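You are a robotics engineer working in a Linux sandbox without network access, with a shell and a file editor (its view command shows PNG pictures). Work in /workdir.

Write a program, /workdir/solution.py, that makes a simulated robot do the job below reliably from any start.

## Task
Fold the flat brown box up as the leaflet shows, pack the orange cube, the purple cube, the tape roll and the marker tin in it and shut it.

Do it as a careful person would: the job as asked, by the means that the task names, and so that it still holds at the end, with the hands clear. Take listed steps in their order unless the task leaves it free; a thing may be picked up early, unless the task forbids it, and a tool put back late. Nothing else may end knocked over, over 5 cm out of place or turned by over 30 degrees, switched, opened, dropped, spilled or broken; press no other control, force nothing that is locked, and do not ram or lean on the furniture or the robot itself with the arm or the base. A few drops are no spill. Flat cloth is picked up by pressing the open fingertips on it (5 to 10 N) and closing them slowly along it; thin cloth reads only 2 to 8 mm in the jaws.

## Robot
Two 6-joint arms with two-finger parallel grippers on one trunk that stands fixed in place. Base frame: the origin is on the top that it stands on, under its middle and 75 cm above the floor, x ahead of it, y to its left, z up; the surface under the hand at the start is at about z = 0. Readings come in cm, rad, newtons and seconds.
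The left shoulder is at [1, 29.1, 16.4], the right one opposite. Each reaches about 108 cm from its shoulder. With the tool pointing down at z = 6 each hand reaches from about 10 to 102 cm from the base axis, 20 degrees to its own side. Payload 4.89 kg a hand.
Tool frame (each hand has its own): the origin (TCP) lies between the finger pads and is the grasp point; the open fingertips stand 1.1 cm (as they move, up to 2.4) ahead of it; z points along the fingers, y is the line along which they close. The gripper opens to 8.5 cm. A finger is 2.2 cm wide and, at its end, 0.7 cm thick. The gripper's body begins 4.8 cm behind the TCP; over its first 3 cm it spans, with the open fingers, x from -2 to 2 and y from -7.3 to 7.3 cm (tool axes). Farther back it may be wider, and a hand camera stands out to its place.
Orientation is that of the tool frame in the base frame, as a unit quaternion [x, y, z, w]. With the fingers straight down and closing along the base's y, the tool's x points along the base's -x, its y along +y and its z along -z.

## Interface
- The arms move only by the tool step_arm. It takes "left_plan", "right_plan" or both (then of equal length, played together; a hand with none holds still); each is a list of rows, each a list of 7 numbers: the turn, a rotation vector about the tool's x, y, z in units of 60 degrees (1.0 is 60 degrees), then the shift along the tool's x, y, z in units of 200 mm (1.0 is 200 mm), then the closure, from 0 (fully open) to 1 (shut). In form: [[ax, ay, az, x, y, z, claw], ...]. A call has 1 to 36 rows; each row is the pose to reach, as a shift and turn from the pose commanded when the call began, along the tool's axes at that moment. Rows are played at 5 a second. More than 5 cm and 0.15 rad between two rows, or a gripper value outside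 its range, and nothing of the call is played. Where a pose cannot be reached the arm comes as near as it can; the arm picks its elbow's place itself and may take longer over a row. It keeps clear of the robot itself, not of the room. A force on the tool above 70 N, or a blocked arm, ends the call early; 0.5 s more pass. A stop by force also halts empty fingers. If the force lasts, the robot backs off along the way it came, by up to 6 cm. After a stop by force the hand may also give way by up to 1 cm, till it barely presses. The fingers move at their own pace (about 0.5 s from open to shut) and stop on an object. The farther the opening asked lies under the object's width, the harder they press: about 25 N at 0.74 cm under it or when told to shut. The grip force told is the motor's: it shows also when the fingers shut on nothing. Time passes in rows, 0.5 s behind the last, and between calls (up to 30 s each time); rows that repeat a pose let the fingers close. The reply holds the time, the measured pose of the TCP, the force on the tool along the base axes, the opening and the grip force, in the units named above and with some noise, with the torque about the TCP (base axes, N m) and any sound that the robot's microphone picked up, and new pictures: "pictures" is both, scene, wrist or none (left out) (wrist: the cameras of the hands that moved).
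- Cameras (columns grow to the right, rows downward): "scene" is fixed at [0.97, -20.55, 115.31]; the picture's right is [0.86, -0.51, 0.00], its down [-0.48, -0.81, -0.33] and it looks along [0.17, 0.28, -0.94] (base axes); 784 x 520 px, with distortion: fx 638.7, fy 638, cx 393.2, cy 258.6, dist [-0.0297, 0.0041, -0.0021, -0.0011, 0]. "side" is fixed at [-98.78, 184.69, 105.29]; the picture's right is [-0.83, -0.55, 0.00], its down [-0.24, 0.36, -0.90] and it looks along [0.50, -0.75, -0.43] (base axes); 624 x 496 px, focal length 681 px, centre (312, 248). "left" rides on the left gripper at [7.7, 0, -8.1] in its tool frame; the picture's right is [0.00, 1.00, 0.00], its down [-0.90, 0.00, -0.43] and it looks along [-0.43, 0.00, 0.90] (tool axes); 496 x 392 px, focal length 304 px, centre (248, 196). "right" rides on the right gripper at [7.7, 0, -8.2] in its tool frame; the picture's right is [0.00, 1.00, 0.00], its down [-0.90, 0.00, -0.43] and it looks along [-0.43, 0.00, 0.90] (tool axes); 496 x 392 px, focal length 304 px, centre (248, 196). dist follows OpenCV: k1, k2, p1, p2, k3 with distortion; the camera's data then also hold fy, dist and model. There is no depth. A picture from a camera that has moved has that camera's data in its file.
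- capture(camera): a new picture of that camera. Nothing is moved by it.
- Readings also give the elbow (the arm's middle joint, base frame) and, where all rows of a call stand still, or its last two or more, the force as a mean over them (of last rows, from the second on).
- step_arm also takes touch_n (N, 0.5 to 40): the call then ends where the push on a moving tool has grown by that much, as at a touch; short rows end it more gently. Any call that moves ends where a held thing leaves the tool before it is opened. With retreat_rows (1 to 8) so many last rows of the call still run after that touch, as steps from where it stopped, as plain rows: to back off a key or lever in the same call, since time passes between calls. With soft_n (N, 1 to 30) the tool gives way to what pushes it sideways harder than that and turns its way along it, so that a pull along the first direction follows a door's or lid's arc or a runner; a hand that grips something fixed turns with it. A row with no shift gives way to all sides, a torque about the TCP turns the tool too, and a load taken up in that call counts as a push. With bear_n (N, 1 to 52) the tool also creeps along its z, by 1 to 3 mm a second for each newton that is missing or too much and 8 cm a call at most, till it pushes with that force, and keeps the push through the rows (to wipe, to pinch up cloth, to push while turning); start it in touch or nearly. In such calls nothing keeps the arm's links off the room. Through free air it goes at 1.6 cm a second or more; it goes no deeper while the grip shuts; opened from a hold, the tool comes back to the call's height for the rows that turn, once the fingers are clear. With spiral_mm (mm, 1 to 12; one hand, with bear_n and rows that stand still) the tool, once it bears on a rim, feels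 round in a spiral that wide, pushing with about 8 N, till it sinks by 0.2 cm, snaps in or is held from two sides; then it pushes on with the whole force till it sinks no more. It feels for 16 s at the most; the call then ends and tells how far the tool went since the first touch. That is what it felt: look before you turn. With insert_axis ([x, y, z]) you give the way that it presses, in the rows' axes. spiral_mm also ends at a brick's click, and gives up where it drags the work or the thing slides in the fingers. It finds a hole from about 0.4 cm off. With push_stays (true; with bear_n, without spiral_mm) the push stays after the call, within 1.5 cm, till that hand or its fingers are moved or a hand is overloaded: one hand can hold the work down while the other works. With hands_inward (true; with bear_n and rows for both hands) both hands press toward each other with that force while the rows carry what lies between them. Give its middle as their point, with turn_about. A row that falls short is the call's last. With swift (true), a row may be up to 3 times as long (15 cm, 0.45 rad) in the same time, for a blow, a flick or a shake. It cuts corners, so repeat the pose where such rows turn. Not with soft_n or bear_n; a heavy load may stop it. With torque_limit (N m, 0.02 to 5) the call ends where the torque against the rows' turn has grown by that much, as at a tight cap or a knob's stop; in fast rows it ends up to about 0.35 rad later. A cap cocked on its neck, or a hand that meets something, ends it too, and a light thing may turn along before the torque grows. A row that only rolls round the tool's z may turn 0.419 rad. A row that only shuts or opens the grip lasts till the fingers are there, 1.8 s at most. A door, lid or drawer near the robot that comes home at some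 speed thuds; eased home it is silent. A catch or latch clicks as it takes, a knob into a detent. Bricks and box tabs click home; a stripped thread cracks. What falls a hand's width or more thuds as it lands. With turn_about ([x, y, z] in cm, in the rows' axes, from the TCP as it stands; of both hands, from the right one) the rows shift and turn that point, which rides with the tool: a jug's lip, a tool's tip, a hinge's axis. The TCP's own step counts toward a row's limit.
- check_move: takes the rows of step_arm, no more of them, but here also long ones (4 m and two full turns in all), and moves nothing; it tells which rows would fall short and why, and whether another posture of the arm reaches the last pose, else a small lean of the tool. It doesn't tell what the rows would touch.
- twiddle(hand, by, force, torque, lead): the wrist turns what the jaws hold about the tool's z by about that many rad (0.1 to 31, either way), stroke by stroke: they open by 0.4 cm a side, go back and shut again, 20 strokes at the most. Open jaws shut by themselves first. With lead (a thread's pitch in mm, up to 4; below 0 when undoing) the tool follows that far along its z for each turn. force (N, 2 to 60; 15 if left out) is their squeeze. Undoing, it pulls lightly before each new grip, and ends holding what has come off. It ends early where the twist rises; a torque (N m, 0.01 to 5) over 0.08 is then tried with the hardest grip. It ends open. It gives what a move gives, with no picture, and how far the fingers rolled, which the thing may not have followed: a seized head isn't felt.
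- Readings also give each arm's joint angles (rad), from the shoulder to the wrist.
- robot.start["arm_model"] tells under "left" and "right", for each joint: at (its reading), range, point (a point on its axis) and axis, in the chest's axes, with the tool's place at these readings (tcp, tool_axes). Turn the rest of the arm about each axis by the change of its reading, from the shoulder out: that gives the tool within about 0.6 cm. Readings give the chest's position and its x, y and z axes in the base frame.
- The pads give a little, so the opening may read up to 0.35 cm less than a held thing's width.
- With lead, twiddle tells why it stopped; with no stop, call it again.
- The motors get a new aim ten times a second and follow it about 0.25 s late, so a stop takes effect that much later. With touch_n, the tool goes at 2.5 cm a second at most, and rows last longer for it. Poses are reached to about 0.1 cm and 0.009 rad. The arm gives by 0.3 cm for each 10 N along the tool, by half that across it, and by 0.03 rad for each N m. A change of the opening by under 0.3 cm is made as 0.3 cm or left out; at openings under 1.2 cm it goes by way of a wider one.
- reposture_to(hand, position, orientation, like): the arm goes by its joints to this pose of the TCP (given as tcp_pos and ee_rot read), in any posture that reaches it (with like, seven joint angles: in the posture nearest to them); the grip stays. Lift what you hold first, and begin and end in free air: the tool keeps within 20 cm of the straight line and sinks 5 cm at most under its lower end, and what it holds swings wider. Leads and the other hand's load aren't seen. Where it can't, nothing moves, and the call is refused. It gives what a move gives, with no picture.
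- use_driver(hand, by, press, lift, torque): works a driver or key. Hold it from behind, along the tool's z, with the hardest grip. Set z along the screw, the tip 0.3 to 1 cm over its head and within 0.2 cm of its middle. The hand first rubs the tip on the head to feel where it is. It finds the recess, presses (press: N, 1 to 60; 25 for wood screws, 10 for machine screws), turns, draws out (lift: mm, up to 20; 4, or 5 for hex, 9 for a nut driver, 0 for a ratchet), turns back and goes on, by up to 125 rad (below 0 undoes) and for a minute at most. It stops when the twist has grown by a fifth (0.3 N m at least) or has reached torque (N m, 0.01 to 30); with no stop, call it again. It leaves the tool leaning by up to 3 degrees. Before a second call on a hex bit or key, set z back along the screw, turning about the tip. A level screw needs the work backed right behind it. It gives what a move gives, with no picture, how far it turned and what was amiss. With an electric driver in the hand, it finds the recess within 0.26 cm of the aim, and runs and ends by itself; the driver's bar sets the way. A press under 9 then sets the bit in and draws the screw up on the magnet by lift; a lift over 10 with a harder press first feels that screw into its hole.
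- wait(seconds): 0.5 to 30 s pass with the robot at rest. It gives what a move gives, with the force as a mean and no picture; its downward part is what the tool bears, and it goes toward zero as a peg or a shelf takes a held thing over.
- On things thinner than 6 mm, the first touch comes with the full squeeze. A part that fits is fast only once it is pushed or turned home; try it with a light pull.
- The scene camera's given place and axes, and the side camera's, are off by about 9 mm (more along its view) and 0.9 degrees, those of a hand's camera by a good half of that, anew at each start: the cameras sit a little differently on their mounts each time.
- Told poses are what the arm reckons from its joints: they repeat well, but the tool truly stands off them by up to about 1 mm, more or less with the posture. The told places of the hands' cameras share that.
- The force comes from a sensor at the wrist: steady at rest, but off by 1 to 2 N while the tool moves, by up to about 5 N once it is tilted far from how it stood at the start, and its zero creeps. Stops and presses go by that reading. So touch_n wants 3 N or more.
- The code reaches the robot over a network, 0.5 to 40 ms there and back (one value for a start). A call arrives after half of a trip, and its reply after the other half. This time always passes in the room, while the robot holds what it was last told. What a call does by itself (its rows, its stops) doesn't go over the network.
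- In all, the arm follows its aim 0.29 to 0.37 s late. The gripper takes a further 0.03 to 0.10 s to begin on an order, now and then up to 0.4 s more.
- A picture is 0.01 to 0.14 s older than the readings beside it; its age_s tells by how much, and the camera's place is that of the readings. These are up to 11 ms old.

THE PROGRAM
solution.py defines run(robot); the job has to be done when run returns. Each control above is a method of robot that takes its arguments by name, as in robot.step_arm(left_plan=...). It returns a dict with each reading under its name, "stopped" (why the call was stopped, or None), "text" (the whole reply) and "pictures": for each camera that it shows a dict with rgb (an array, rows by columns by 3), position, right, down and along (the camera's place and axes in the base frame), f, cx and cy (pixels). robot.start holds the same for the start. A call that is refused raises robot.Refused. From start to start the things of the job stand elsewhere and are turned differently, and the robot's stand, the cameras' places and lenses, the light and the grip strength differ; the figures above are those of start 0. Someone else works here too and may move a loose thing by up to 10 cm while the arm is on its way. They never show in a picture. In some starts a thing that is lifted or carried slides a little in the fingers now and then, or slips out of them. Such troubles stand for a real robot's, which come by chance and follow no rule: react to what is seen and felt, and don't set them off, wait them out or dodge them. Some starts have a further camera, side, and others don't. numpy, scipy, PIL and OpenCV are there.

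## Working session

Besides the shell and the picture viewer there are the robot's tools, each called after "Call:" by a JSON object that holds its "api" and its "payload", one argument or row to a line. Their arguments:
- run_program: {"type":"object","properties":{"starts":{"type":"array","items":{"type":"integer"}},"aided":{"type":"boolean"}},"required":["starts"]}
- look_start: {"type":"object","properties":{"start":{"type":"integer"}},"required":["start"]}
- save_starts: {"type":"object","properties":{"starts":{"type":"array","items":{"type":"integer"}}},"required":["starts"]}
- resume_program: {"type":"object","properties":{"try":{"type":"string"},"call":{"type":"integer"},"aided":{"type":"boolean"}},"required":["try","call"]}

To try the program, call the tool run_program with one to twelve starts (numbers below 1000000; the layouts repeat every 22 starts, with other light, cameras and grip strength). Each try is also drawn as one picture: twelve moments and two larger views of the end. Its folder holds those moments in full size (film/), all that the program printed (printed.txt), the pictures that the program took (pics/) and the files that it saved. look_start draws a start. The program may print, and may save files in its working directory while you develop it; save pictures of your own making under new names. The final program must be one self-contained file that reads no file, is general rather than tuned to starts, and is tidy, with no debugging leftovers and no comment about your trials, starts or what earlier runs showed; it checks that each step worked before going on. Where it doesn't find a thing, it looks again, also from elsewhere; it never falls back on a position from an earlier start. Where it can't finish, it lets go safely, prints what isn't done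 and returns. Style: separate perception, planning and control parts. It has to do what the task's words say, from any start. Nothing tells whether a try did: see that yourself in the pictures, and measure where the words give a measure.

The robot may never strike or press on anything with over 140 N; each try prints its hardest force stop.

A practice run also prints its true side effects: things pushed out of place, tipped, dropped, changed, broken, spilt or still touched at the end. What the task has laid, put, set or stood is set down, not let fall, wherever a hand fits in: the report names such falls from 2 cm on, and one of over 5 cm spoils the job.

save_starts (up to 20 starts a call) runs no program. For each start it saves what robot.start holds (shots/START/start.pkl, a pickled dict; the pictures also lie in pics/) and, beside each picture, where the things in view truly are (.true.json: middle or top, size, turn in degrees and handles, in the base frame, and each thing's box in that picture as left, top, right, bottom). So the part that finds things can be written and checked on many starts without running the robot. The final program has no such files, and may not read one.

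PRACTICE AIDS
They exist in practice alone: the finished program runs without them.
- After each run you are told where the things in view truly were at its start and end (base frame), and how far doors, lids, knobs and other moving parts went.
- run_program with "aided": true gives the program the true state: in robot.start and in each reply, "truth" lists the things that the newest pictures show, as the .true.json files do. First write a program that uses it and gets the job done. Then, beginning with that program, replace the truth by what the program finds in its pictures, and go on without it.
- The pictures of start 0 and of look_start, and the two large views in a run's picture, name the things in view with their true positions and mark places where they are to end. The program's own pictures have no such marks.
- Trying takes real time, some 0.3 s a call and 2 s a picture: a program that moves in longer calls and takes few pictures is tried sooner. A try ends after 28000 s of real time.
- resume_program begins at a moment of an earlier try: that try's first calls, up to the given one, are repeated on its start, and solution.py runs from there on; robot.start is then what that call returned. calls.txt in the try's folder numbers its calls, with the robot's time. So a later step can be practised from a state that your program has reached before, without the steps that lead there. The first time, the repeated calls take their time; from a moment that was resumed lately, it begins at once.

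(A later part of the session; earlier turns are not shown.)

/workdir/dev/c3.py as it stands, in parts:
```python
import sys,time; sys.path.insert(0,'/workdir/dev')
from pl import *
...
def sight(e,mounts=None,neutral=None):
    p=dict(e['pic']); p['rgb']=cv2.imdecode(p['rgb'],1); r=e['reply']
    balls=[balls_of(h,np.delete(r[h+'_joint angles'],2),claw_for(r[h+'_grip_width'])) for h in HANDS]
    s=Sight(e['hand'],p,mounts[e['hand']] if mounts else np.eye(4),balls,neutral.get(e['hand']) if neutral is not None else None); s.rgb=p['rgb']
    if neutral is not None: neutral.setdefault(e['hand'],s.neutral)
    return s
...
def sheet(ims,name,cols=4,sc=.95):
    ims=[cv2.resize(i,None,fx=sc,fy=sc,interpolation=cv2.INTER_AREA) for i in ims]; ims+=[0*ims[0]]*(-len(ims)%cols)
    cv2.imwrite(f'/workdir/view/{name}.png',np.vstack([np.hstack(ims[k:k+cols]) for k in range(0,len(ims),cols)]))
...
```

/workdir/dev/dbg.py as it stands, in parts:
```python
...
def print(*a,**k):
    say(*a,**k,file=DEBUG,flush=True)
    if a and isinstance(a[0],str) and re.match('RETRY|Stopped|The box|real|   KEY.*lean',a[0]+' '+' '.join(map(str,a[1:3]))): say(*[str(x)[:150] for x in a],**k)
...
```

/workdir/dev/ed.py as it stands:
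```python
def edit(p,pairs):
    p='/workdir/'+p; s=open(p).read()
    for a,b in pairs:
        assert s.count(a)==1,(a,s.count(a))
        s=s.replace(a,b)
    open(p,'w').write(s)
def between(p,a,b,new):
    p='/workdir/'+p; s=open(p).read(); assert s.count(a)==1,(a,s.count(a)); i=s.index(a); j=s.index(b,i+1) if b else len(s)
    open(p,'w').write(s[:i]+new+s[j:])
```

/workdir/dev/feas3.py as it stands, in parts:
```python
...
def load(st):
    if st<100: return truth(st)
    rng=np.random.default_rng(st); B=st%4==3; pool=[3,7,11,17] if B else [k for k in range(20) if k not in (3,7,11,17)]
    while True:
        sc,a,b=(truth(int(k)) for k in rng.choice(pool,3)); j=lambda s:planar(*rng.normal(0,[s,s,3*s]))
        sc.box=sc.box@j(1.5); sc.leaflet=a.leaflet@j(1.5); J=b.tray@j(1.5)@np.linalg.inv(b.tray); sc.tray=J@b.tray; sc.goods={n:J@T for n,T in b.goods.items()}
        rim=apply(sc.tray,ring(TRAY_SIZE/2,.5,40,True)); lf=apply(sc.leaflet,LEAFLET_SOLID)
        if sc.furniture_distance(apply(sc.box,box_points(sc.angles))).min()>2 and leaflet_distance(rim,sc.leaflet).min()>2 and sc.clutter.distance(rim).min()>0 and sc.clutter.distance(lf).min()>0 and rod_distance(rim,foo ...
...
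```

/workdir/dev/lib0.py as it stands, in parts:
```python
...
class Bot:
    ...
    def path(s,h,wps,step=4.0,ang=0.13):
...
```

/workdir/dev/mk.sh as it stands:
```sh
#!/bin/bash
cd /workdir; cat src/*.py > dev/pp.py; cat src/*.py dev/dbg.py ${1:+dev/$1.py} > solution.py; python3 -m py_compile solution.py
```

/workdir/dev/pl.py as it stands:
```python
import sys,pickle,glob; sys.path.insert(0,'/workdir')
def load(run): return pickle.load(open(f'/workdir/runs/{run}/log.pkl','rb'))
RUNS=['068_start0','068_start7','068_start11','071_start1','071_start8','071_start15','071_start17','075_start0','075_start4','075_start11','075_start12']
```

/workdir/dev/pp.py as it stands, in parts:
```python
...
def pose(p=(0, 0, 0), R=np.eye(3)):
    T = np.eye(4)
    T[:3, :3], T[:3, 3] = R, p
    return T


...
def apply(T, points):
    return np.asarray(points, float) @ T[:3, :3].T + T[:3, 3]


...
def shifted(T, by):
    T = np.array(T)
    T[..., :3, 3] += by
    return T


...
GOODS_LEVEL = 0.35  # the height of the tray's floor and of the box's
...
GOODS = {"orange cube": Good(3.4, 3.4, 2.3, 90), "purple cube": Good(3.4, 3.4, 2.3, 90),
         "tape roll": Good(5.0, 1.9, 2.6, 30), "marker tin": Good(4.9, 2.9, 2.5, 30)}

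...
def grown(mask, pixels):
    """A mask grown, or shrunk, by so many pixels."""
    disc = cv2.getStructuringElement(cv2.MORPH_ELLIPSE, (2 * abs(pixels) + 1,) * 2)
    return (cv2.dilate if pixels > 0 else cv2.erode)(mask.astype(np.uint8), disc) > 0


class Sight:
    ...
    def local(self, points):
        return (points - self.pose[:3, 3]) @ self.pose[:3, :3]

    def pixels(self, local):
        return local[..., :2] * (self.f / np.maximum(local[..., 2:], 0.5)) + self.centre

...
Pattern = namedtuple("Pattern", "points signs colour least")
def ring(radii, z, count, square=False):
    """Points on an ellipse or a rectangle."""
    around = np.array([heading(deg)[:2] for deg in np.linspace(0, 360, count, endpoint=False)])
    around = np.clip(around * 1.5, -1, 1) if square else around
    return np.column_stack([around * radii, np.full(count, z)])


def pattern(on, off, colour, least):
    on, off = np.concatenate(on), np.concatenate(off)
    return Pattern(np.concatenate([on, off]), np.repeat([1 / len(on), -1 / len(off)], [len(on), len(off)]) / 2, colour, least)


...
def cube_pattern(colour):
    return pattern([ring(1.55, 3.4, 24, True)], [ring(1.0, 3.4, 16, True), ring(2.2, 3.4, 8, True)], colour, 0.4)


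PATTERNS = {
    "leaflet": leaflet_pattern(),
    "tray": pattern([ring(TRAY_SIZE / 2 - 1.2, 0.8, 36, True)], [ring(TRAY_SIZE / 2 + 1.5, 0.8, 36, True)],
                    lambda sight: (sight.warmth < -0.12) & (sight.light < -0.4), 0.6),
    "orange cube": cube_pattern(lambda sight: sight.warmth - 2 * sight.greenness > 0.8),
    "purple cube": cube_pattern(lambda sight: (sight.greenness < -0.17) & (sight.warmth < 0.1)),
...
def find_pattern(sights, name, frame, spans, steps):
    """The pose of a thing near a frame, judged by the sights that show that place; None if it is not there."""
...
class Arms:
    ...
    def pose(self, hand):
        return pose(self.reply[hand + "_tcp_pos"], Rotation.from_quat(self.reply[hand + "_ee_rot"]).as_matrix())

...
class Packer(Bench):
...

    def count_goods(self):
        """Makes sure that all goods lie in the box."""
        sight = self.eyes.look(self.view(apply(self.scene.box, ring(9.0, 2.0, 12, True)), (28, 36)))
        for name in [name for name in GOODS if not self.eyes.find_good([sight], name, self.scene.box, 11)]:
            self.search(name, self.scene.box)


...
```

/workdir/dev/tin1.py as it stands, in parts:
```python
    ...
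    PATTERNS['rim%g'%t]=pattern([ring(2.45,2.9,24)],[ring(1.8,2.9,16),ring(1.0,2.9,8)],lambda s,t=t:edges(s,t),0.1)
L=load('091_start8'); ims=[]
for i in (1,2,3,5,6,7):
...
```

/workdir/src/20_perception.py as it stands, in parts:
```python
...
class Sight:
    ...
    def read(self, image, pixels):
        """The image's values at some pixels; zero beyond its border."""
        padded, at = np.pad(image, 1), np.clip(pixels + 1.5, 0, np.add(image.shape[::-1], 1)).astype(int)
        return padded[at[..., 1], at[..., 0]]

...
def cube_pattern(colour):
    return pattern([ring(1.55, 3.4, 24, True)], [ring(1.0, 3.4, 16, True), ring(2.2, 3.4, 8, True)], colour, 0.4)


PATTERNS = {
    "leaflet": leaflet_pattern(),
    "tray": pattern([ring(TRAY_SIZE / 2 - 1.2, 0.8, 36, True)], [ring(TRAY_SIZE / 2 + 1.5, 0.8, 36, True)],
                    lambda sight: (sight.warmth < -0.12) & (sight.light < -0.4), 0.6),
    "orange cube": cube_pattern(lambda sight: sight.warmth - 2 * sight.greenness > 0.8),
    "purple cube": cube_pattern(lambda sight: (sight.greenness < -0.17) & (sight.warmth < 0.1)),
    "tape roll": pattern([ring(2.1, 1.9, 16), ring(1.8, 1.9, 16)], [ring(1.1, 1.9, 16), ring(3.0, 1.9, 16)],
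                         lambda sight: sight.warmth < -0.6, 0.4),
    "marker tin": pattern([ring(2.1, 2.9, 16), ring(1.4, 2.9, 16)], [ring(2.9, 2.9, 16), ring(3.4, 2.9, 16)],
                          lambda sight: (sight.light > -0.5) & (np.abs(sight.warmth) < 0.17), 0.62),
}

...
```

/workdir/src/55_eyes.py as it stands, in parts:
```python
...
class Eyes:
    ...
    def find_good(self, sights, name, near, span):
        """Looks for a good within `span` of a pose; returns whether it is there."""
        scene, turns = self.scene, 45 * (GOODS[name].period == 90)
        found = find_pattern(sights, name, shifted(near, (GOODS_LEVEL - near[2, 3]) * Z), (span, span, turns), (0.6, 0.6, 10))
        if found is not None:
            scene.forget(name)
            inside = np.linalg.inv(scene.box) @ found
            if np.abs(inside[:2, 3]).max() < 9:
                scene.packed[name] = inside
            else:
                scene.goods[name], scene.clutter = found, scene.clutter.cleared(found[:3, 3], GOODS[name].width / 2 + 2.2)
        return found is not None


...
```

View /workdir/view/a.png

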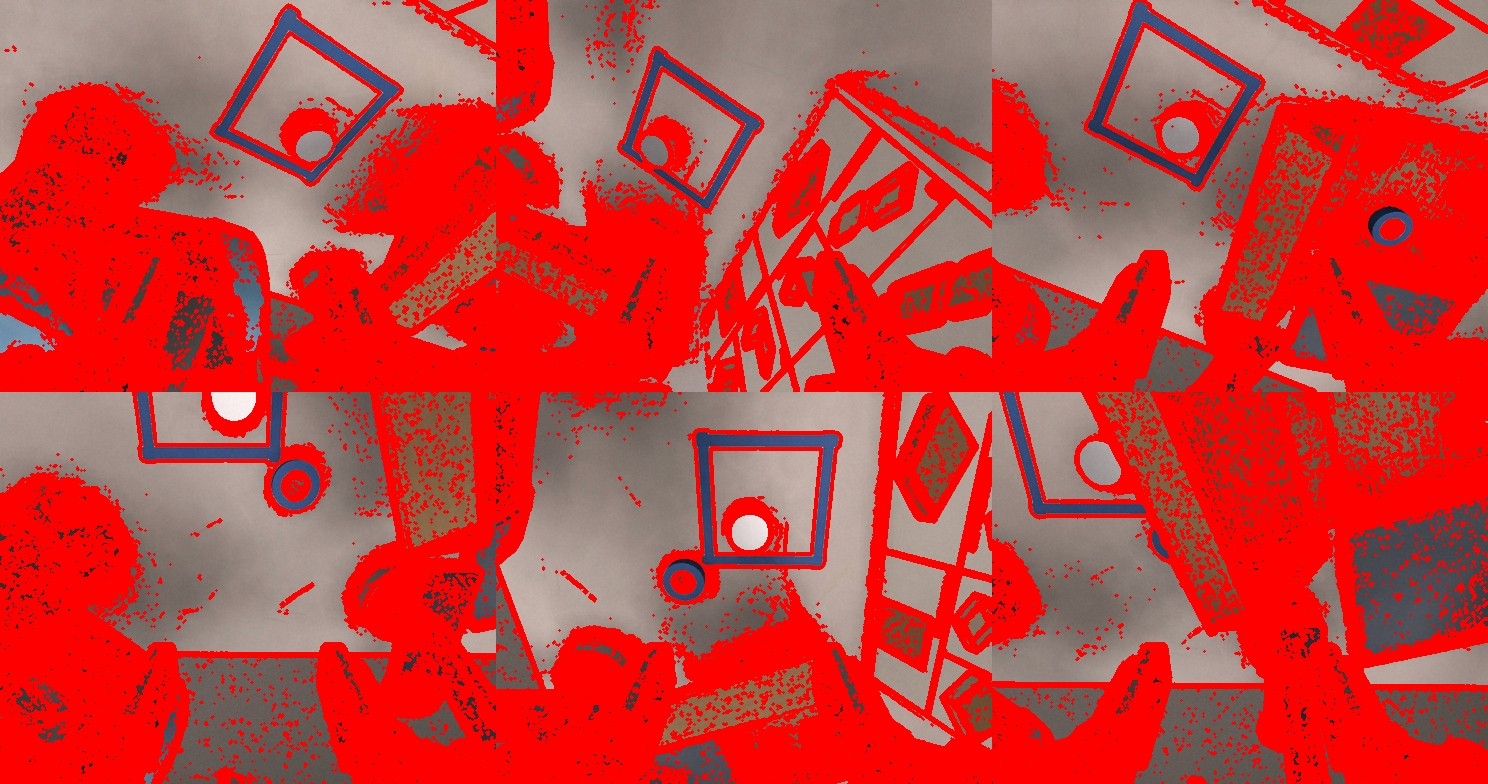

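```bash
cd /workdir && cat > dev/tin2.py <<'E'
import sys; sys.path.insert(0,'/workdir/dev')
from c3 import *
import pp,glob,os
SC=[]
pp.print=lambda *a,**k: SC.append(a[-1])
def face(s,t=0.03):
    g=np.hypot(*np.gradient(s.light))+1.0*np.hypot(*np.gradient(s.warmth))
    return grown(g<t,-1)&(s.light>-0.7)&(np.abs(s.warmth)<0.2)
PATTERNS['rim']=pattern([ring(1.8,2.9,16),ring(1.0,2.9,8)],[ring(2.45,2.9,24)],face,0.1)
PATTERNS['old']=PATTERNS['marker tin']._replace(least=0.1)
PATTERNS['tape']=PATTERNS['tape roll']._replace(least=0.1)
ims=[]; res={k:([],[]) for k in ('rim','old','tape')}
for r in ['091_start8']+[os.path.basename(p) for p in sorted(glob.glob('/workdir/runs/086_*'))]:
    L=load(r)
    for i,e in enumerate(L):
        if e['tag'] not in ('inspect','search','take','put','count_goods','looks') or not e['truth'] or (e['tag']=='inspect' and i%3): continue
        s=sight(e,e['mounts'],{k:v for k,v in e['neutral'].items() if v is not None})
        c=s.pose[:3,3]; a=s.pose[:3,2]; g=c-a*c[2]/a[2]
        for k,nm in (('rim','marker tin'),('old','marker tin'),('tape','tape roll')):
            tr=next((t for t in e['truth'] if t['name']==nm),None)
            T=find_pattern([s],k,pose((g[0],g[1],0.35)),(20,20,0),(0.6,0.6,10)); m=float(SC[-1])
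            if T is None: continue
            good=tr is not None and np.linalg.norm(T[:2,3]-tr['centre'][:2])<1.2
            res[k][not good].append(m)
            if (not good and m>{'rim':0.7,'old':0.62,'tape':0.5}[k]) or (good and k=='rim' and len(ims)<6 and r!='091_start8'):
                p=s.pixels(s.local(T[:3,3]+2.9*Z)).astype(int); im=cv2.copyMakeBorder(s.rgb[...,::-1].copy(),60,60,60,60,0)[max(p[1],0):max(p[1],0)+120,max(p[0],0):max(p[0],0)+120]
                if im.shape[:2]==(120,120): im=cv2.resize(im,(180,180)); cv2.putText(im,f'{k} {m} {good}',(2,12),0,0.45,(0,255,255),1); ims.append(im)
for k in res: print(k,'true',sorted(res[k][0]),'\n  false',sorted(res[k][1])[-25:])
sheet(ims[:48],'a',8,1.0)
E
time OMP_NUM_THREADS=1 python3 dev/tin2.py
```

```text
rim true [0.46, 0.47, 0.5, 0.5, 0.52, 0.54, 0.54, 0.56, 0.57, 0.92, 1.0, 1.0, 1.0, 1.0] 
  false [0.57, 0.57, 0.58, 0.58, 0.58, 0.58, 0.58, 0.58, 0.58, 0.59, 0.6, 0.6, 0.6, 0.62, 0.62, 0.62, 0.62, 0.62, 0.62, 0.62, 0.64, 0.64, 0.65, 0.65, 0.71]
old true [0.5, 0.59, 0.81, 0.82, 0.84, 0.84, 0.88, 0.92, 0.94, 0.94, 0.94, 0.96, 0.97, 1.0, 1.0, 1.0, 1.0, 1.0, 1.0, 1.0, 1.0, 1.0, 1.0, 1.0, 1.0, 1.0, 1.0, 1.0, 1.0, 1.0, 1.0, 1.0, 1.0, 1.0, 1.0, 1.0, 1.0, 1.0, 1.0, 1.0, 1.0, 1.0] 
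  false [0.56, 0.56, 0.57, 0.57, 0.57, 0.57, 0.57, 0.57, 0.58, 0.59, 0.59, 0.59, 0.61, 0.61, 0.61, 0.61, 0.62, 0.62, 0.64, 0.64, 0.64, 0.68, 0.68, 0.69, 0.81]
tape true [0.62, 0.66, 0.66, 0.66, 0.69, 0.69, 0.69, 0.7, 0.71, 0.72, 0.72, 0.75, 0.75, 0.75, 0.77, 0.78, 0.78, 0.78, 0.78, 0.78, 0.78, 0.8, 0.81, 0.81, 0.81, 0.81, 0.81, 0.81, 0.84, 0.84, 0.84, 0.84, 0.84, 0.84, 0.85, 0.88, 0.91, 0.91, 0.91, 0.94, 0.94, 1.0, 1.0, 1.0, 1.0, 1.0, 1.0] 
  false [0.2, 0.25, 0.25, 0.28, 0.28, 0.28, 0.28, 0.31, 0.31, 0.31, 0.33, 0.34, 0.38, 0.38, 0.41, 0.44, 0.44, 0.44, 0.47, 0.47, 0.5, 0.5, 0.5, 0.53, 0.55]
real	0m6.036s
user	0m5.475s
sys	0m0.544s
```

View /workdir/view/a.png

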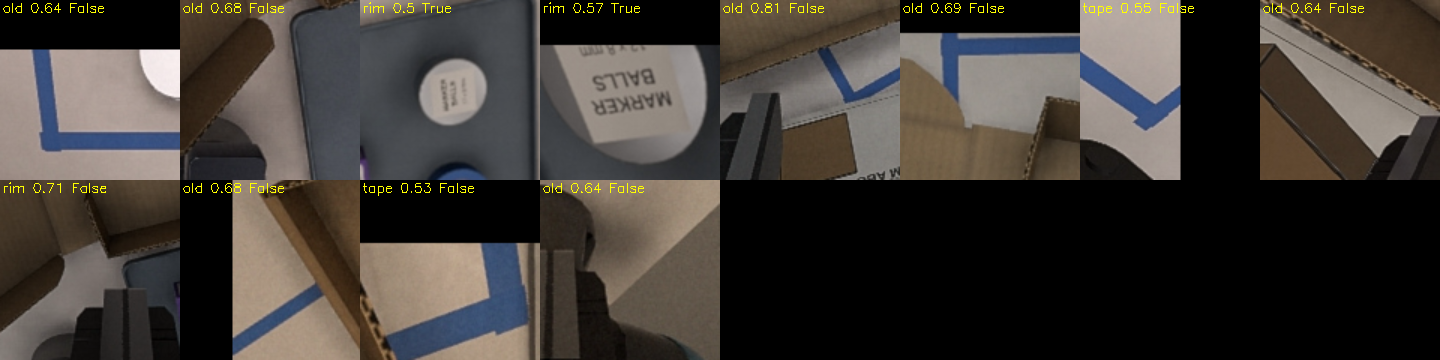

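```bash
cd /workdir && cat > dev/tin3.py <<'E'
import sys; sys.path.insert(0,'/workdir/dev')
from c3 import *
import pp,glob,os
SC=[]
pp.print=lambda *a,**k: SC.append(a[-1])
def face(s,t,k,w):
    light=cv2.morphologyEx(s.light,cv2.MORPH_CLOSE,np.ones((k,k),'u1')) if k else s.light
    g=np.hypot(*np.gradient(light))+w*np.hypot(*np.gradient(s.warmth))
    return grown(g<t,-1)&(s.light>-0.7)&(np.abs(s.warmth)<0.2)
V={}
for t,k,w,rs in [(0.03,0,1,(1.9,)),(0.03,5,1,(1.8,1.0)),(0.03,7,1,(1.8,1.0)),(0.04,5,1,(1.8,1.0)),(0.04,7,1,(1.8,1.0)),(0.025,7,0,(1.8,1.0)),(0.035,7,0,(1.8,1.0)),(0.04,7,1,(1.9,))]:
    n=str((t,k,w,rs)); V[n]=n
    PATTERNS[n]=pattern([ring(r,2.9,16) for r in rs],[ring(2.45,2.9,24)],lambda s,t=t,k=k,w=w:face(s,t,k,w),0.1)
res={k:([],[],[]) for k in V}
for r in ['091_start8']+[os.path.basename(p) for p in sorted(glob.glob('/workdir/runs/086_*'))]:
    L=load(r)
    for i,e in enumerate(L):
        if e['tag'] not in ('inspect','search','take','put','count_goods','looks') or not e['truth'] or (e['tag']=='inspect' and i%3): continue
        s=sight(e,e['mounts'],{k:v for k,v in e['neutral'].items() if v is not None})
        c=s.pose[:3,3]; a=s.pose[:3,2]; g=c-a*c[2]/a[2]
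        for k in V:
            tr=next((t for t in e['truth'] if t['name']=='marker tin'),None)
            T=find_pattern([s],k,pose((g[0],g[1],0.35)),(20,20,0),(0.6,0.6,10)); m=float(SC[-1])
            if T is None: continue
            good=tr is not None and np.linalg.norm(T[:2,3]-tr['centre'][:2])<1.2
            res[k][(not good)+2*(good and tr['tilt']>90)].append(m)
for k in res: print(k,'\n  up',len(res[k][0]),np.percentile(res[k][0],[10,30,50,80]),'down',res[k][2],'false',sorted(res[k][1])[-6:])
E
time OMP_NUM_THREADS=1 python3 dev/tin3.py
```

```text
(0.03, 0, 1, (1.9,)) 
  up 19 [0.44 0.5  0.56 0.69] down [0.88, 0.69, 1.0, 1.0, 0.81] false [0.55, 0.57, 0.6, 0.62, 0.62, 0.62]
(0.03, 5, 1, (1.8, 1.0)) 
  up 23 [0.5  0.57 0.59 0.66] down [0.97, 1.0, 1.0, 1.0, 0.91] false [0.67, 0.7, 0.71, 0.71, 0.72, 0.75]
(0.03, 7, 1, (1.8, 1.0)) 
  up 33 [0.59 0.66 0.71 0.78] down [0.97, 0.94, 1.0, 1.0, 0.91] false [0.65, 0.66, 0.68, 0.7, 0.72, 0.82]
(0.04, 5, 1, (1.8, 1.0)) 
  up 34 [0.58 0.63 0.69 0.75] down [0.96, 1.0, 1.0, 1.0, 0.86] false [0.66, 0.67, 0.7, 0.7, 0.74, 0.74]
(0.04, 7, 1, (1.8, 1.0)) 
  up 39 [0.67 0.72 0.78 0.81] down [0.96, 0.97, 1.0, 1.0, 0.91] false [0.65, 0.65, 0.65, 0.7, 0.74, 0.78]
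(0.025, 7, 0, (1.8, 1.0)) 
  up 40 [0.62 0.72 0.77 0.81] down [0.8, 0.92, 1.0, 1.0, 0.78] false [0.65, 0.68, 0.71, 0.72, 0.74, 0.79]
(0.035, 7, 0, (1.8, 1.0)) 
  up 40 [0.69 0.78 0.84 0.89] down [0.83, 0.83, 1.0, 1.0, 0.59] false [0.62, 0.62, 0.62, 0.65, 0.67, 0.7]
(0.04, 7, 1, (1.9,)) 
  up 33 [0.48 0.54 0.59 0.74] down [0.83, 0.75, 1.0, 1.0, 0.77] false [0.55, 0.56, 0.56, 0.59, 0.62, 0.67]
real	0m13.276s
user	0m12.643s
sys	0m0.643s
```

```bash
cd /workdir && python3 - <<'E'
import sys; sys.path.insert(0,'dev')
from ed import edit
edit('src/20_perception.py',[
("PATTERNS = {\n",'''def plain_and_pale(sight):
    """Where a sight shows an even, pale surface. Fine print is overlooked."""
    light = cv2.morphologyEx(sight.light, cv2.MORPH_CLOSE, np.ones((7, 7), np.uint8))
    edges = np.hypot(*np.gradient(light)) + 0.5 * np.hypot(*np.gradient(sight.warmth)) > 0.037
    return ~grown(edges, 1) & (sight.light > -0.7) & (np.abs(sight.warmth) < 0.2)


PATTERNS = {
'''),
("lambda sight: sight.warmth < -0.6, 0.4),","lambda sight: sight.warmth < -0.6, 0.56),"),
("(np.abs(sight.warmth) < 0.17), 0.62),\n","(np.abs(sight.warmth) < 0.17), 0.72),\n    \"marker tin on the table\": pattern([ring(1.8, 2.9, 16), ring(1.0, 2.9, 16)], [ring(2.45, 2.9, 24)], plain_and_pale, 0.73),\n"),
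])
edit('src/55_eyes.py',[
('''        found = find_pattern(sights, name, shifted(near, (GOODS_LEVEL - near[2, 3]) * Z), (span, span, turns), (0.6, 0.6, 10))
''','''        near, found = shifted(near, (GOODS_LEVEL - near[2, 3]) * Z), None
        for look in (look for look in PATTERNS if look.startswith(name) and found is None):
            found = find_pattern(sights, look, near, (span, span, turns), (0.6, 0.6, 10))
''')])
E
grep -h "pattern marker\|pattern tape" runs/08[0-6]_*/debug.txt | sort | uniq -c | sort -k3,3 -k5,5n | head -60
```

```text
      1    pattern marker tin 0.75
      2    pattern marker tin 0.94
      2    pattern marker tin 0.96
      1    pattern marker tin 0.97
      1    pattern marker tin 0.98
     14    pattern marker tin 1.0
      1    pattern tape roll 0.57
      1    pattern tape roll 0.58
      1    pattern tape roll 0.59
      1    pattern tape roll 0.6
      2    pattern tape roll 0.69
      1    pattern tape roll 0.72
      3    pattern tape roll 0.84
      1    pattern tape roll 0.88
      1    pattern tape roll 0.91
      4    pattern tape roll 0.94
      3    pattern tape roll 0.97
      2    pattern tape roll 1.0
```

```bash
cd /workdir && python3 - <<'E'
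import sys; sys.path.insert(0,'dev')
from ed import edit
edit('src/20_perception.py',[
('''def pattern(on, off, colour, least):
    on, off = np.concatenate(on), np.concatenate(off)
    return Pattern(np.concatenate([on, off]), np.repeat([1 / len(on), -1 / len(off)], [len(on), len(off)]) / 2, colour, least)
''','''def pattern(on, off, colour, least, share=0.5):
    """`share` is the weight of the points on the thing."""
    on, off = np.concatenate(on), np.concatenate(off)
    signs = np.repeat([share / len(on), (share - 1) / len(off)], [len(on), len(off)])
    return Pattern(np.concatenate([on, off]), signs, colour, least)
'''),
("lambda sight: sight.warmth < -0.6, 0.56),","lambda sight: sight.warmth < -0.6, 0.52, 0.68),")])
E
bash dev/mk.sh; sed -i "s/for k,nm in (('rim','marker tin'),('old','marker tin'),('tape','tape roll'))/for k,nm in (('rim','marker tin'),('old','marker tin'),('tape','tape roll'))/; s/^PATTERNS\['rim'\].*/PATTERNS['rim']=PATTERNS['marker tin on the table']._replace(least=0.1)/" dev/tin2.py; OMP_NUM_THREADS=1 python3 dev/tin2.py
cat > dev/tin4.py <<'E'
import sys; sys.path.insert(0,'/workdir/dev')
from c3 import *
import pp,glob,os
SC=[]
pp.print=lambda *a,**k: SC.append(a[-1])
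for n in GOODS: PATTERNS[n]=PATTERNS[n]._replace(least=0.1)
for r in [os.path.basename(p) for p in sorted(glob.glob('/workdir/runs/08[0-6]_*')+glob.glob('/workdir/runs/07[5-9]_*'))]:
    try: L=load(r)
    except Exception: continue
    es=[e for e in L if e['tag']=='survey'][:12]
    if len(es)<8: continue
    g=L[len(es)+3]; N={}
    S=[sight(e,g['mounts'],N) for e in es]; out=[]
    for n in GOODS:
        T=find_pattern(S,n,shifted(g['tray'],0.35*Z),(16,16,45*('cube' in n)),(.6,.6,10))
        tr=next(t for e in es for t in e['truth'] or [] if t['name']==n)
        out.append((float(SC[-1]),np.linalg.norm(T[:2,3]-tr['centre'][:2]).round(1).item()))
    print(r,out)
E
OMP_NUM_THREADS=1 python3 dev/tin4.py
```

```text
rim true [0.58, 0.62, 0.64, 0.65, 0.66, 0.68, 0.72, 0.75, 0.75, 0.75, 0.77, 0.78, 0.78, 0.78, 0.78, 0.78, 0.78, 0.78, 0.79, 0.79, 0.79, 0.81, 0.81, 0.81, 0.81, 0.81, 0.81, 0.81, 0.81, 0.81, 0.83, 0.84, 0.84, 0.84, 0.84, 0.85, 0.88, 0.88, 0.91, 0.91, 0.94, 0.96, 0.97, 1.0, 1.0] 
  false [0.55, 0.55, 0.55, 0.56, 0.56, 0.56, 0.56, 0.57, 0.57, 0.57, 0.6, 0.61, 0.62, 0.62, 0.62, 0.62, 0.62, 0.62, 0.62, 0.65, 0.65, 0.65, 0.68, 0.7, 0.81]
old true [0.5, 0.59, 0.81, 0.82, 0.84, 0.84, 0.88, 0.92, 0.94, 0.94, 0.94, 0.96, 0.97, 1.0, 1.0, 1.0, 1.0, 1.0, 1.0, 1.0, 1.0, 1.0, 1.0, 1.0, 1.0, 1.0, 1.0, 1.0, 1.0, 1.0, 1.0, 1.0, 1.0, 1.0, 1.0, 1.0, 1.0, 1.0, 1.0, 1.0, 1.0, 1.0] 
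  false [0.56, 0.56, 0.57, 0.57, 0.57, 0.57, 0.57, 0.57, 0.58, 0.59, 0.59, 0.59, 0.61, 0.61, 0.61, 0.61, 0.62, 0.62, 0.64, 0.64, 0.64, 0.68, 0.68, 0.69, 0.81]
tape true [0.6, 0.6, 0.62, 0.65, 0.66, 0.66, 0.66, 0.66, 0.66, 0.69, 0.7, 0.7, 0.7, 0.7, 0.71, 0.72, 0.74, 0.74, 0.77, 0.79, 0.79, 0.79, 0.79, 0.81, 0.81, 0.81, 0.82, 0.82, 0.83, 0.84, 0.87, 0.87, 0.87, 0.88, 0.88, 0.9, 0.9, 0.9, 0.96, 0.96, 1.0, 1.0, 1.0, 1.0, 1.0, 1.0, 1.0] 
  false [0.15, 0.17, 0.24, 0.28, 0.28, 0.3, 0.32, 0.32, 0.32, 0.34, 0.34, 0.34, 0.41]Traceback (most recent call last):
  File "/workdir/dev/tin4.py", line 13, in <module>
    S=[sight(e,g['mounts'],N) for e in es]; out=[]
               ~^^^^^^^^^^
KeyError: 'mounts'
```

```bash
cd /workdir && sed -i 's/-0.6, 0.52, 0.68)/-0.6, 0.48, 0.68)/' src/20_perception.py && bash dev/mk.sh && sed -i "s/    if len(es)<8: continue/    if len(es)<8 or 'mounts' not in L[0]: continue/" dev/tin4.py && OMP_NUM_THREADS=1 python3 dev/tin4.py
```

```text
080_start0 [(0.64, 0.1), (0.94, 0.1), (0.54, 0.1), (1.0, 0.2)]
080_start11 [(0.43, 0.2), (0.76, 0.1), (0.5, 0.3), (0.98, 0.1)]
080_start13 [(0.56, 0.1), (0.72, 0.1), (0.68, 0.1), (0.94, 0.0)]
080_start6 [(0.37, 0.2), (0.76, 0.2), (0.55, 0.2), (1.0, 0.1)]
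081_start0 [(0.61, 0.0), (0.95, 0.1), (0.53, 0.1), (1.0, 0.2)]
081_start11 [(0.44, 0.2), (0.76, 0.1), (0.51, 0.3), (0.99, 0.3)]
081_start13 [(0.56, 0.1), (0.7, 0.1), (0.62, 0.0), (0.92, 0.1)]
081_start3 [(0.31, 0.1), (0.79, 0.2), (0.53, 0.2), (1.0, 0.0)]
081_start6 [(0.34, 0.2), (0.76, 0.2), (0.56, 0.2), (1.0, 0.2)]
081_start9 [(0.13, 15.3), (0.78, 0.0), (0.58, 0.3), (0.93, 0.1)]
086_start11 [(0.41, 0.2), (0.79, 0.1), (0.47, 0.3), (0.97, 0.3)]
086_start15 [(0.85, 0.2), (0.9, 0.3), (0.65, 0.3), (1.0, 0.2)]
086_start3 [(0.29, 0.1), (0.7, 0.2), (0.51, 0.2), (1.0, 0.0)]
086_start6 [(0.3, 0.2), (0.74, 0.2), (0.57, 0.4), (0.96, 0.2)]
086_start8 [(0.62, 0.2), (0.81, 0.2), (0.62, 0.3), (0.98, 0.2)]
086_start9 [(0.21, 10.0), (0.79, 0.1), (0.62, 0.1), (0.96, 0.1)]
```

```bash
cd /workdir && for r in runs/086_*; do echo $r $(grep -h "pattern orange" $r/debug.txt | awk '{print $4}') "|" $(grep -h "pattern purple" $r/debug.txt | awk '{print $4}'); done; cat > dev/or1.py <<'E'
import sys; sys.path.insert(0,'/workdir/dev')
from c3 import *
import pp,glob,os
SC=[]
pp.print=lambda *a,**k: SC.append(a[-1])
V={}
for t,g in [(0.8,2),(0.7,2),(0.6,2),(0.5,2),(0.4,2),(0.9,4),(0.75,4),(0.6,4),(1.0,6),(0.8,6)]:
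    n=str((t,g)); V[n]=n; PATTERNS[n]=cube_pattern(lambda s,t=t,g=g:s.warmth-g*s.greenness>t)._replace(least=0.05)
res={k:([],[],[],[]) for k in V}
for r in [os.path.basename(p) for p in sorted(glob.glob('/workdir/runs/086_*')+glob.glob('/workdir/runs/080_*'))]:
    L=load(r); es=[e for e in L if e['tag']=='survey'][:12]; g=L[len(es)+3]; N={}
    S=[sight(e,g['mounts'],N) for e in es]
    for k in V:
        T=find_pattern(S,k,shifted(g['tray'],0.35*Z),(16,16,45),(.6,.6,10)); tr=next(t for e in es for t in e['truth'] or [] if t['name']=='orange cube')
        res[k][2].append(float(SC[-1])*(1 if T is not None and np.linalg.norm(T[:2,3]-tr['centre'][:2])<1 else -1))
    for i,e in enumerate(L):
        if e['tag'] not in ('inspect','search','take','put','count_goods','looks') or not e['truth'] or (e['tag']=='inspect' and i%3): continue
        s=sight(e,e['mounts'],{k:v for k,v in e['neutral'].items() if v is not None})
        c=s.pose[:3,3]; a=s.pose[:3,2]; g=c-a*c[2]/a[2]; tr=next((t for t in e['truth'] if t['name']=='orange cube'),None)
        for k in V:
            T=find_pattern([s],k,pose((g[0],g[1],0.35)),(16,16,45),(0.6,0.6,10)); m=float(SC[-1])
            if T is None: continue
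            good=tr is not None and np.linalg.norm(T[:2,3]-tr['centre'][:2])<1.2
            inbox=good and np.abs(apply(np.linalg.inv(e['box']),T[:3,3])[:2]).max()<9
            res[k][3 if inbox else int(not good)].append(m)
for k in res: print(k,'\n  true',len(res[k][0]),np.percentile(res[k][0],[0,10,30,50,80]),'inbox',len(res[k][3]),np.percentile(res[k][3] or [0],[0,10,30,50,80]),'survey',res[k][2],'false',sorted(res[k][1])[-5:])
E
time OMP_NUM_THREADS=1 python3 dev/or1.py
```

```text
runs/086_start11 0.43 1.0 1.0 1.0 | 0.79 1.0 1.0 1.0 1.0 1.0
runs/086_start15 0.85 1.0 1.0 0.96 | 0.9 1.0 1.0 1.0
runs/086_start3 0.4 1.0 1.0 1.0 1.0 | 0.69 1.0 1.0 1.0
runs/086_start6 0.4 1.0 | 0.74
runs/086_start8 0.62 1.0 1.0 1.0 | 0.8 1.0 1.0 1.0
runs/086_start9 0.4 0.96 1.0 1.0 1.0 | 0.81 1.0 1.0 1.0
(0.8, 2) 
  true 9 [0.96 0.99 1.   1.   1.  ] inbox 24 [0.73 0.8  0.96 1.   1.  ] survey [0.64, 0.43, 0.56, 0.37, 0.41, 0.85, 0.29, 0.3, 0.62, -0.21] false [0.33, 0.36, 0.36, 0.36, 0.47]
(0.7, 2) 
  true 9 [1. 1. 1. 1. 1.] inbox 24 [0.7  0.96 1.   1.   1.  ] survey [0.71, 0.62, 0.83, 0.49, 0.63, 0.94, 0.38, 0.48, 0.68, -0.21] false [0.33, 0.36, 0.39, 0.39, 0.47]
(0.6, 2) 
  true 9 [1. 1. 1. 1. 1.] inbox 23 [1. 1. 1. 1. 1.] survey [0.89, 0.77, 0.92, 0.66, 0.75, 0.98, 0.56, 0.7, 0.81, -0.21] false [0.74, 0.75, 0.75, 0.88, 0.92]
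(0.5, 2) 
  true 9 [1. 1. 1. 1. 1.] inbox 22 [0.96 1.   1.   1.   1.  ] survey [0.93, 0.86, 0.96, 0.8, 0.83, 1.0, 0.77, 0.8, 0.93, -0.21] false [1.0, 1.0, 1.0, 1.0, 1.0]
(0.4, 2) 
  true 9 [1. 1. 1. 1. 1.] inbox 20 [0.88 0.96 1.   1.   1.  ] survey [0.96, 0.89, 1.0, 0.87, 0.88, 1.0, 0.9, 0.89, 0.9, -0.15] false [1.0, 1.0, 1.0, 1.0, 1.0]
(0.9, 4) 
  true 8 [1. 1. 1. 1. 1.] inbox 17 [0.58 0.65 0.89 1.   1.  ] survey [0.65, 0.62, 0.85, 0.43, 0.62, 0.9, -0.37, 0.43, 0.68, -0.39] false [1.0, 1.0, 1.0, 1.0, 1.0]
(0.75, 4) 
  true 8 [1. 1. 1. 1. 1.] inbox 17 [0.96 0.98 1.   1.   1.  ] survey [0.86, 0.83, 0.96, 0.69, 0.83, 0.98, 0.58, 0.73, 0.82, -0.51] false [1.0, 1.0, 1.0, 1.0, 1.0]
(0.6, 4) 
  true 8 [1. 1. 1. 1. 1.] inbox 19 [1. 1. 1. 1. 1.] survey [0.95, 0.89, 0.96, 0.85, 0.9, 1.0, 0.83, 0.89, 0.93, -0.71] false [1.0, 1.0, 1.0, 1.0, 1.0]
(1.0, 6) 
  true 2 [0.33 0.34 0.37 0.4  0.43] inbox 3 [0.42 0.44 0.49 0.54 0.64] survey [-0.88, 0.74, 0.92, -0.64, 0.7, 0.9, -0.53, -0.58, -0.76, -0.74] false [1.0, 1.0, 1.0, 1.0, 1.0]
(0.8, 6) 
  true 5 [0.88 0.88 0.9  1.   1.  ] inbox 15 [0.54 0.6  0.92 0.96 1.  ] survey [-0.94, 0.89, 0.96, 0.8, 0.9, 0.98, 0.77, 0.84, 0.89, -0.79] false [1.0, 1.0, 1.0, 1.0, 1.0]
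real	2m7.706s
user	2m6.357s
sys	0m1.359s
```

```bash
cd /workdir && sed -i 's/sight.warmth - 2 \* sight.greenness > 0.8/sight.warmth - 2 * sight.greenness > 0.75/; s/ring(2.2, 3.4, 8, True)\], colour, 0.4)/ring(2.2, 3.4, 8, True)], colour, 0.5)/' src/20_perception.py && bash dev/mk.sh && python3 -c "import ast;ast.parse(open('solution.py').read())" && tail -3 solution.py
```

```text
    t0=time.time()
    try: _run(Spy(robot))
    finally: pickle.dump(LOG,open('log.pkl','wb')); pickle.dump(CALLS,open('calls.pkl','wb')); print('real',time.time()-t0)
```

Call:
{"api": "run_program", "payload": {
  "starts": [20,21,23,26,27,29,32,34,36,38,39,41],
  "aided": true
}}

```text
start 20: the program ran to its end; ended at 1045 s after 447 calls; force stops 0; side effects: none; picture: runs/093_start20/film.png
truly, at the start (base frame, cm): flat brown box middle [9.6, -21.9, 0.2], turned -11.0 degrees; orange cube middle [11.1, -65.2, 2.1], turned -94.0 degrees; flat brown box inside top [9.6, -21.7, 0.3], turned -11.0 degrees; purple cube middle [9.4, -74.5, 2.1], turned -106.0 degrees; tape roll middle [0.8, -63.3, 1.4], turned -101.0 degrees; marker tin middle [-0.9, -72.5, 1.9], turned -101.0 degrees; small white box middle [48.1, 10.1, 3.4], turned -90.0 degrees; flat box leaflet middle [48.9, -23.6, 13.3], turned -95.0 degrees; mailer box lid middle [74.0, -39.7, 7.5], turned to -0.0 degrees (shut 0.0, open 125.0); violet test lamp middle [43.6, -83.6, 4.2], turned 142.0 degrees; large mailer box middle [77.2, -39.8, 4.1], turned -91.0 degrees; test lamp switch middle [41.7, -86.1, 3.0], turned to 7.0 degrees (shut -7.0, open 7.0)
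truly, at the end (base frame, cm): flat brown box middle [26.4, -14.4, 0.2], turned -10.0 degrees; orange cube middle [22.2, -17.3, 2.0], turned 51.0 degrees; flat brown box inside top [26.4, -14.2, 0.3], turned -10.0 degrees; purple cube middle [29.6, -18.6, 2.0], turned -146.0 degrees; tape roll middle [30.6, -11.5, 1.3], turned -176.0 degrees; marker tin middle [23.4, -9.9, 1.8], turned 95.0 degrees; flat brown box wall top middle [24.7, -23.9, 5.2], turned to 90.1 degrees (shut 90.0, open 0.0); flat brown box front wall middle [24.7, -24.2, 2.7], turned to 89.4 degrees (shut 90.0, open 0.0); flat brown box inner wall middle [24.8, -23.5, 2.7], turned to 89.1 degrees (shut 90.0, open 0.0); flat brown box right front ear middle [31.1, -25.0, 2.7], turned to 89.6 degrees (shut 90.0, open 0.0); flat brown box lid flap middle [24.9, -22.6, 2.4], turned to 103.3 degrees (shut 90.0, open 0.0); flat brown box left front ear middle [18.3, -22.7, 2.7], turned to 89.6 degrees (shut 90.0, open 0.0); flat brown box lid middle [26.5, -13.9, 4.8], turned to 91.9 degrees (shut 90.0, open 0.0); flat brown box right lid wing middle [35.3, -15.8, 2.8], turned to 87.9 degrees (shut 90.0, open 0.0); flat brown box right side middle [35.7, -16.0, 2.7], turned to 89.5 degrees (shut 90.0, open 0.0); flat brown box left lid wing middle [17.5, -12.6, 2.8], turned to 87.9 degrees (shut 90.0, open 0.0)
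truly, parts that move: mailer box lid turns from 0 (shut) to 125 (open) degrees: -0 at the start, -0 to -0 on the way, -0 at the end; test lamp switch turns from -7 (shut) to 7 (open) degrees: 7 at the start, 7 to 7 on the way, 7 at the end; table scale tare button slides from 0 (shut) to 2 (open) mm: -0 at the start, -0 to -0 on the way, -0 at the end; flat brown box lid flap turns from 90 (shut) to 0 (open) degrees: 0 at the start, 0 to 172 on the way, 103.3 at the end; flat brown box right side turns from 90 (shut) to 0 (open) degrees: 0 at the start, 0 to 144.4 on the way, 89.5 at the end; flat brown box right back ear turns from 90 (shut) to 0 (open) degrees: 0 at the start, -22.7 to 145.4 on the way, 90 at the end; flat brown box right front ear turns from 90 (shut) to 0 (open) degrees: -0 at the start, -22.7 to 147.4 on the way, 89.6 at the end; flat brown box lid turns from 90 (shut) to 0 (open) degrees: 0 at the start, -2.7 to 115.4 on the way, 91.9 at the end
The box is folded, packed and shut.
real 1251.5703580379486

start 21: the program ran to its end; ended at 788 s after 313 calls; force stops 0; side effects: none; picture: runs/093_start21/film.png
truly, at the start (base frame, cm): flat brown box middle [7.9, -20.7, 0.2], turned -19.0 degrees; orange cube middle [14.8, -75.0, 2.1], turned 176.0 degrees; flat brown box inside top [8.0, -20.6, 0.3], turned -19.0 degrees; purple cube middle [5.5, -73.2, 2.1], turned 164.0 degrees; tape roll middle [16.8, -64.7, 1.4], turned 169.0 degrees; marker tin middle [7.5, -62.9, 1.9], turned 169.0 degrees; flat box leaflet middle [39.8, -16.9, 13.3], turned -94.0 degrees; small white box middle [48.1, 10.1, 3.4], turned -90.0 degrees; flat brown box right lid wing middle [26.4, -1.1, 0.2], turned to 0.0 degrees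 (shut 90.0, open 0.0); test lamp switch middle [41.7, -86.1, 3.0], turned to 7.0 degrees (shut -7.0, open 7.0); violet test lamp middle [43.6, -83.6, 4.2], turned 142.0 degrees; flat brown box right back ear middle [23.3, -13.0, 0.2], turned to 0.0 degrees (shut 90.0, open 0.0); goods tray middle [11.2, -68.7, 0.7], turned 169.0 degrees; flat brown box lid middle [16.0, 2.2, 0.2], turned to 0.0 degrees (shut 90.0, open 0.0); tracker power switch middle [44.5, -100.0, 5.1], turned to -7.0 degrees (shut -7.0, open 7.0); flat brown box lid flap middle [19.8, 13.0, 0.2], turned to 0.0 degrees (shut 90.0, open 0.0)
truly, at the end (base frame, cm): flat brown box middle [6.2, 15.0, 0.2], turned 75.0 degrees; orange cube middle [14.8, -75.0, 2.1], turned 176.0 degrees; flat brown box inside top [6.1, 15.1, 0.3], turned 75.0 degrees; purple cube middle [5.5, -73.2, 2.1], turned 164.0 degrees; tape roll middle [16.8, -64.7, 1.4], turned 169.0 degrees; marker tin middle [7.5, -62.9, 1.9], turned 169.0 degrees; flat brown box wall top middle [15.5, 12.5, 5.2], turned to 89.3 degrees (shut 90.0, open 0.0); flat brown box inner wall middle [15.1, 12.6, 2.7], turned to 89.8 degrees (shut 90.0, open 0.0); flat brown box front wall middle [15.8, 12.4, 2.7], turned to 89.4 degrees (shut 90.0, open 0.0); flat brown box left front ear middle [13.8, 6.2, 2.7], turned to 89.6 degrees (shut 90.0, open 0.0); flat brown box right side middle [8.7, 24.1, 2.7], turned to 90.0 degrees (shut 90.0, open 0.0); flat brown box left side middle [3.8, 5.9, 2.7], turned to 89.3 degrees (shut 90.0, open 0.0); flat brown box right back ear middle [-1.7, 24.0, 2.7], turned to 81.8 degrees (shut 90.0, open 0.0); flat brown box left back ear middle [-5.2, 11.2, 2.7], turned to 80.9 degrees (shut 90.0, open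 0.0); flat brown box back wall middle [-5.8, 18.2, 0.2], turned to 0.0 degrees (shut 90.0, open 0.0); flat brown box lid middle [-17.3, 21.3, 0.1], turned to -0.2 degrees (shut 90.0, open 0.0)
truly, parts that move: flat brown box right lid wing turns from 90 (shut) to 0 (open) degrees: 0 at the start, 0 to 0.4 on the way, 0.4 at the end; test lamp switch turns from -7 (shut) to 7 (open) degrees: 7 at the start, 7 to 7 on the way, 7 at the end; flat brown box right back ear turns from 90 (shut) to 0 (open) degrees: 0 at the start, -21.6 to 146.2 on the way, 81.8 at the end; flat brown box lid turns from 90 (shut) to 0 (open) degrees: 0 at the start, -0.7 to 0.1 on the way, -0.2 at the end; tracker power switch turns from -7 (shut) to 7 (open) degrees: -7 at the start, -7 to -7 on the way, -7 at the end; flat brown box lid flap turns from 90 (shut) to 0 (open) degrees: 0 at the start, -0.9 to 101.6 on the way, 56.9 at the end; log key slides from 0 (shut) to 5 (open) mm: -0 at the start, -0 to -0 on the way, -0 at the end; table scale tare button slides from 0 (shut) to 2 (open) mm: -0 at the start, -0 to -0 on the way, -0 at the end
RETRY the left hand has no free way to its work
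RETRY the left hand has no free way to its work
RETRY the left hand has no free way to its work
RETRY the left hand has no free way to its work
RETRY the left hand has no free way to its work
Stopped, because right wing: the left hand has no free way to its work. Not done: fold its lid; pack the goods; shut the box
real 918.8740034103394

start 23: the program ran to its end; ended at 1174 s after 535 calls; force stops 0; side effects: none; picture: runs/093_start23/film.png
truly, at the start (base frame, cm): flat brown box middle [15.1, 22.5, 0.2], turned 17.0 degrees; orange cube middle [14.8, -15.2, 2.1], turned 10.0 degrees; flat brown box inside top [15.0, 22.6, 0.3], turned 17.0 degrees; purple cube middle [24.1, -14.8, 2.1], turned -2.0 degrees; tape roll middle [15.2, -25.7, 1.4], turned 3.0 degrees; marker tin middle [24.6, -25.2, 1.9], turned 3.0 degrees; flat box leaflet middle [44.9, 27.0, 13.3], turned -84.0 degrees; mailer box lid middle [79.0, 5.3, 7.5], turned to -0.0 degrees (shut 0.0, open 125.0); violet test lamp middle [48.6, -38.6, 4.2], turned 142.0 degrees; large mailer box middle [82.2, 5.2, 4.1], turned -91.0 degrees; test lamp switch middle [46.7, -41.1, 3.0], turned to 7.0 degrees (shut -7.0, open 7.0); blue marker box middle [71.5, -47.0, 3.4], turned -102.0 degrees; tracker power switch middle [49.5, -55.0, 5.1], turned to -7.0 degrees (shut -7.0, open 7.0); flat brown box right front ear middle [30.2, 14.1, 0.2], turned to -0.0 degrees (shut 90.0, open 0.0); log key middle [49.5, -60.0, 4.8], slid to -0.0 (shut 0.0, open 0.5); flat brown box right side middle [26.5, 26.0, 0.2], turned to 0.0 degrees (shut 90.0, open 0.0)
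truly, at the end (base frame, cm): flat brown box middle [20.0, 8.7, 0.2], turned 61.0 degrees; orange cube middle [14.8, 7.0, 2.0], turned 106.0 degrees; flat brown box inside top [19.9, 8.8, 0.3], turned 61.0 degrees; purple cube middle [21.2, 3.5, 2.0], turned 106.0 degrees; tape roll middle [24.7, 10.1, 1.3], turned 50.0 degrees; marker tin middle [18.4, 13.3, 1.8], turned 139.0 degrees; flat brown box wall top middle [28.4, 4.0, 5.2], turned to 86.5 degrees (shut 90.0, open 0.0); flat brown box front wall middle [28.7, 3.8, 2.7], turned to 89.4 degrees (shut 90.0, open 0.0); flat brown box inner wall middle [28.0, 4.2, 2.7], turned to 92.6 degrees (shut 90.0, open 0.0); flat brown box left front ear middle [25.2, -1.7, 2.7], turned to 89.6 degrees (shut 90.0, open 0.0); flat brown box lid flap middle [3.2, 18.2, 21.1], turned to 103.6 degrees (shut 90.0, open 0.0); flat brown box left side middle [15.4, 0.5, 2.7], turned to 89.0 degrees (shut 90.0, open 0.0); flat brown box right side middle [24.6, 16.9, 2.7], turned to 89.0 degrees (shut 90.0, open 0.0); flat brown box left back ear middle [8.2, 7.7, 2.7], turned to 85.4 degrees (shut 90.0, open 0.0); flat brown box right back ear middle [14.7, 19.3, 2.7], turned to 85.4 degrees (shut 90.0, open 0.0); flat brown box left lid wing middle [1.7, 8.5, 13.2], turned to 84.2 degrees (shut 90.0, open 0.0)
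truly, parts that move: mailer box lid turns from 0 (shut) to 125 (open) degrees: -0 at the start, -0 to -0 on the way, -0 at the end; test lamp switch turns from -7 (shut) to 7 (open) degrees: 7 at the start, 7 to 7 on the way, 7 at the end; tracker power switch turns from -7 (shut) to 7 (open) degrees: -7 at the start, -7 to -7 on the way, -7 at the end; flat brown box right front ear turns from 90 (shut) to 0 (open) degrees: -0 at the start, -16.7 to 143.5 on the way, 89.6 at the end; log key slides from 0 (shut) to 5 (open) mm: -0 at the start, -0 to -0 on the way, -0 at the end; flat brown box right side turns from 90 (shut) to 0 (open) degrees: 0 at the start, 0 to 142.2 on the way, 89 at the end; flat brown box right back ear turns from 90 (shut) to 0 (open) degrees: 0 at the start, -16.6 to 150 on the way, 85.4 at the end; flat brown box right lid wing turns from 90 (shut) to 0 (open) degrees: 0 at the start, 0 to 145.4 on the way, 75.2 at the end
RETRY the marker tin is no longer where it was seen
RETRY the marker tin is no longer where it was seen
RETRY the marker tin is no longer where it was seen
RETRY the marker tin is no longer where it was seen
RETRY the marker tin is no longer where it was seen
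RETRY the lid is caught
RETRY the lid is caught
RETRY the lid is caught
RETRY the lid is caught
Stopped, because shut: the lid is caught. Not done: shut the box
real 1394.10613656044

start 26: the program ran to its end; ended at 1272 s after 536 calls; force stops 0; side effects: none; picture: runs/093_start26/film.png
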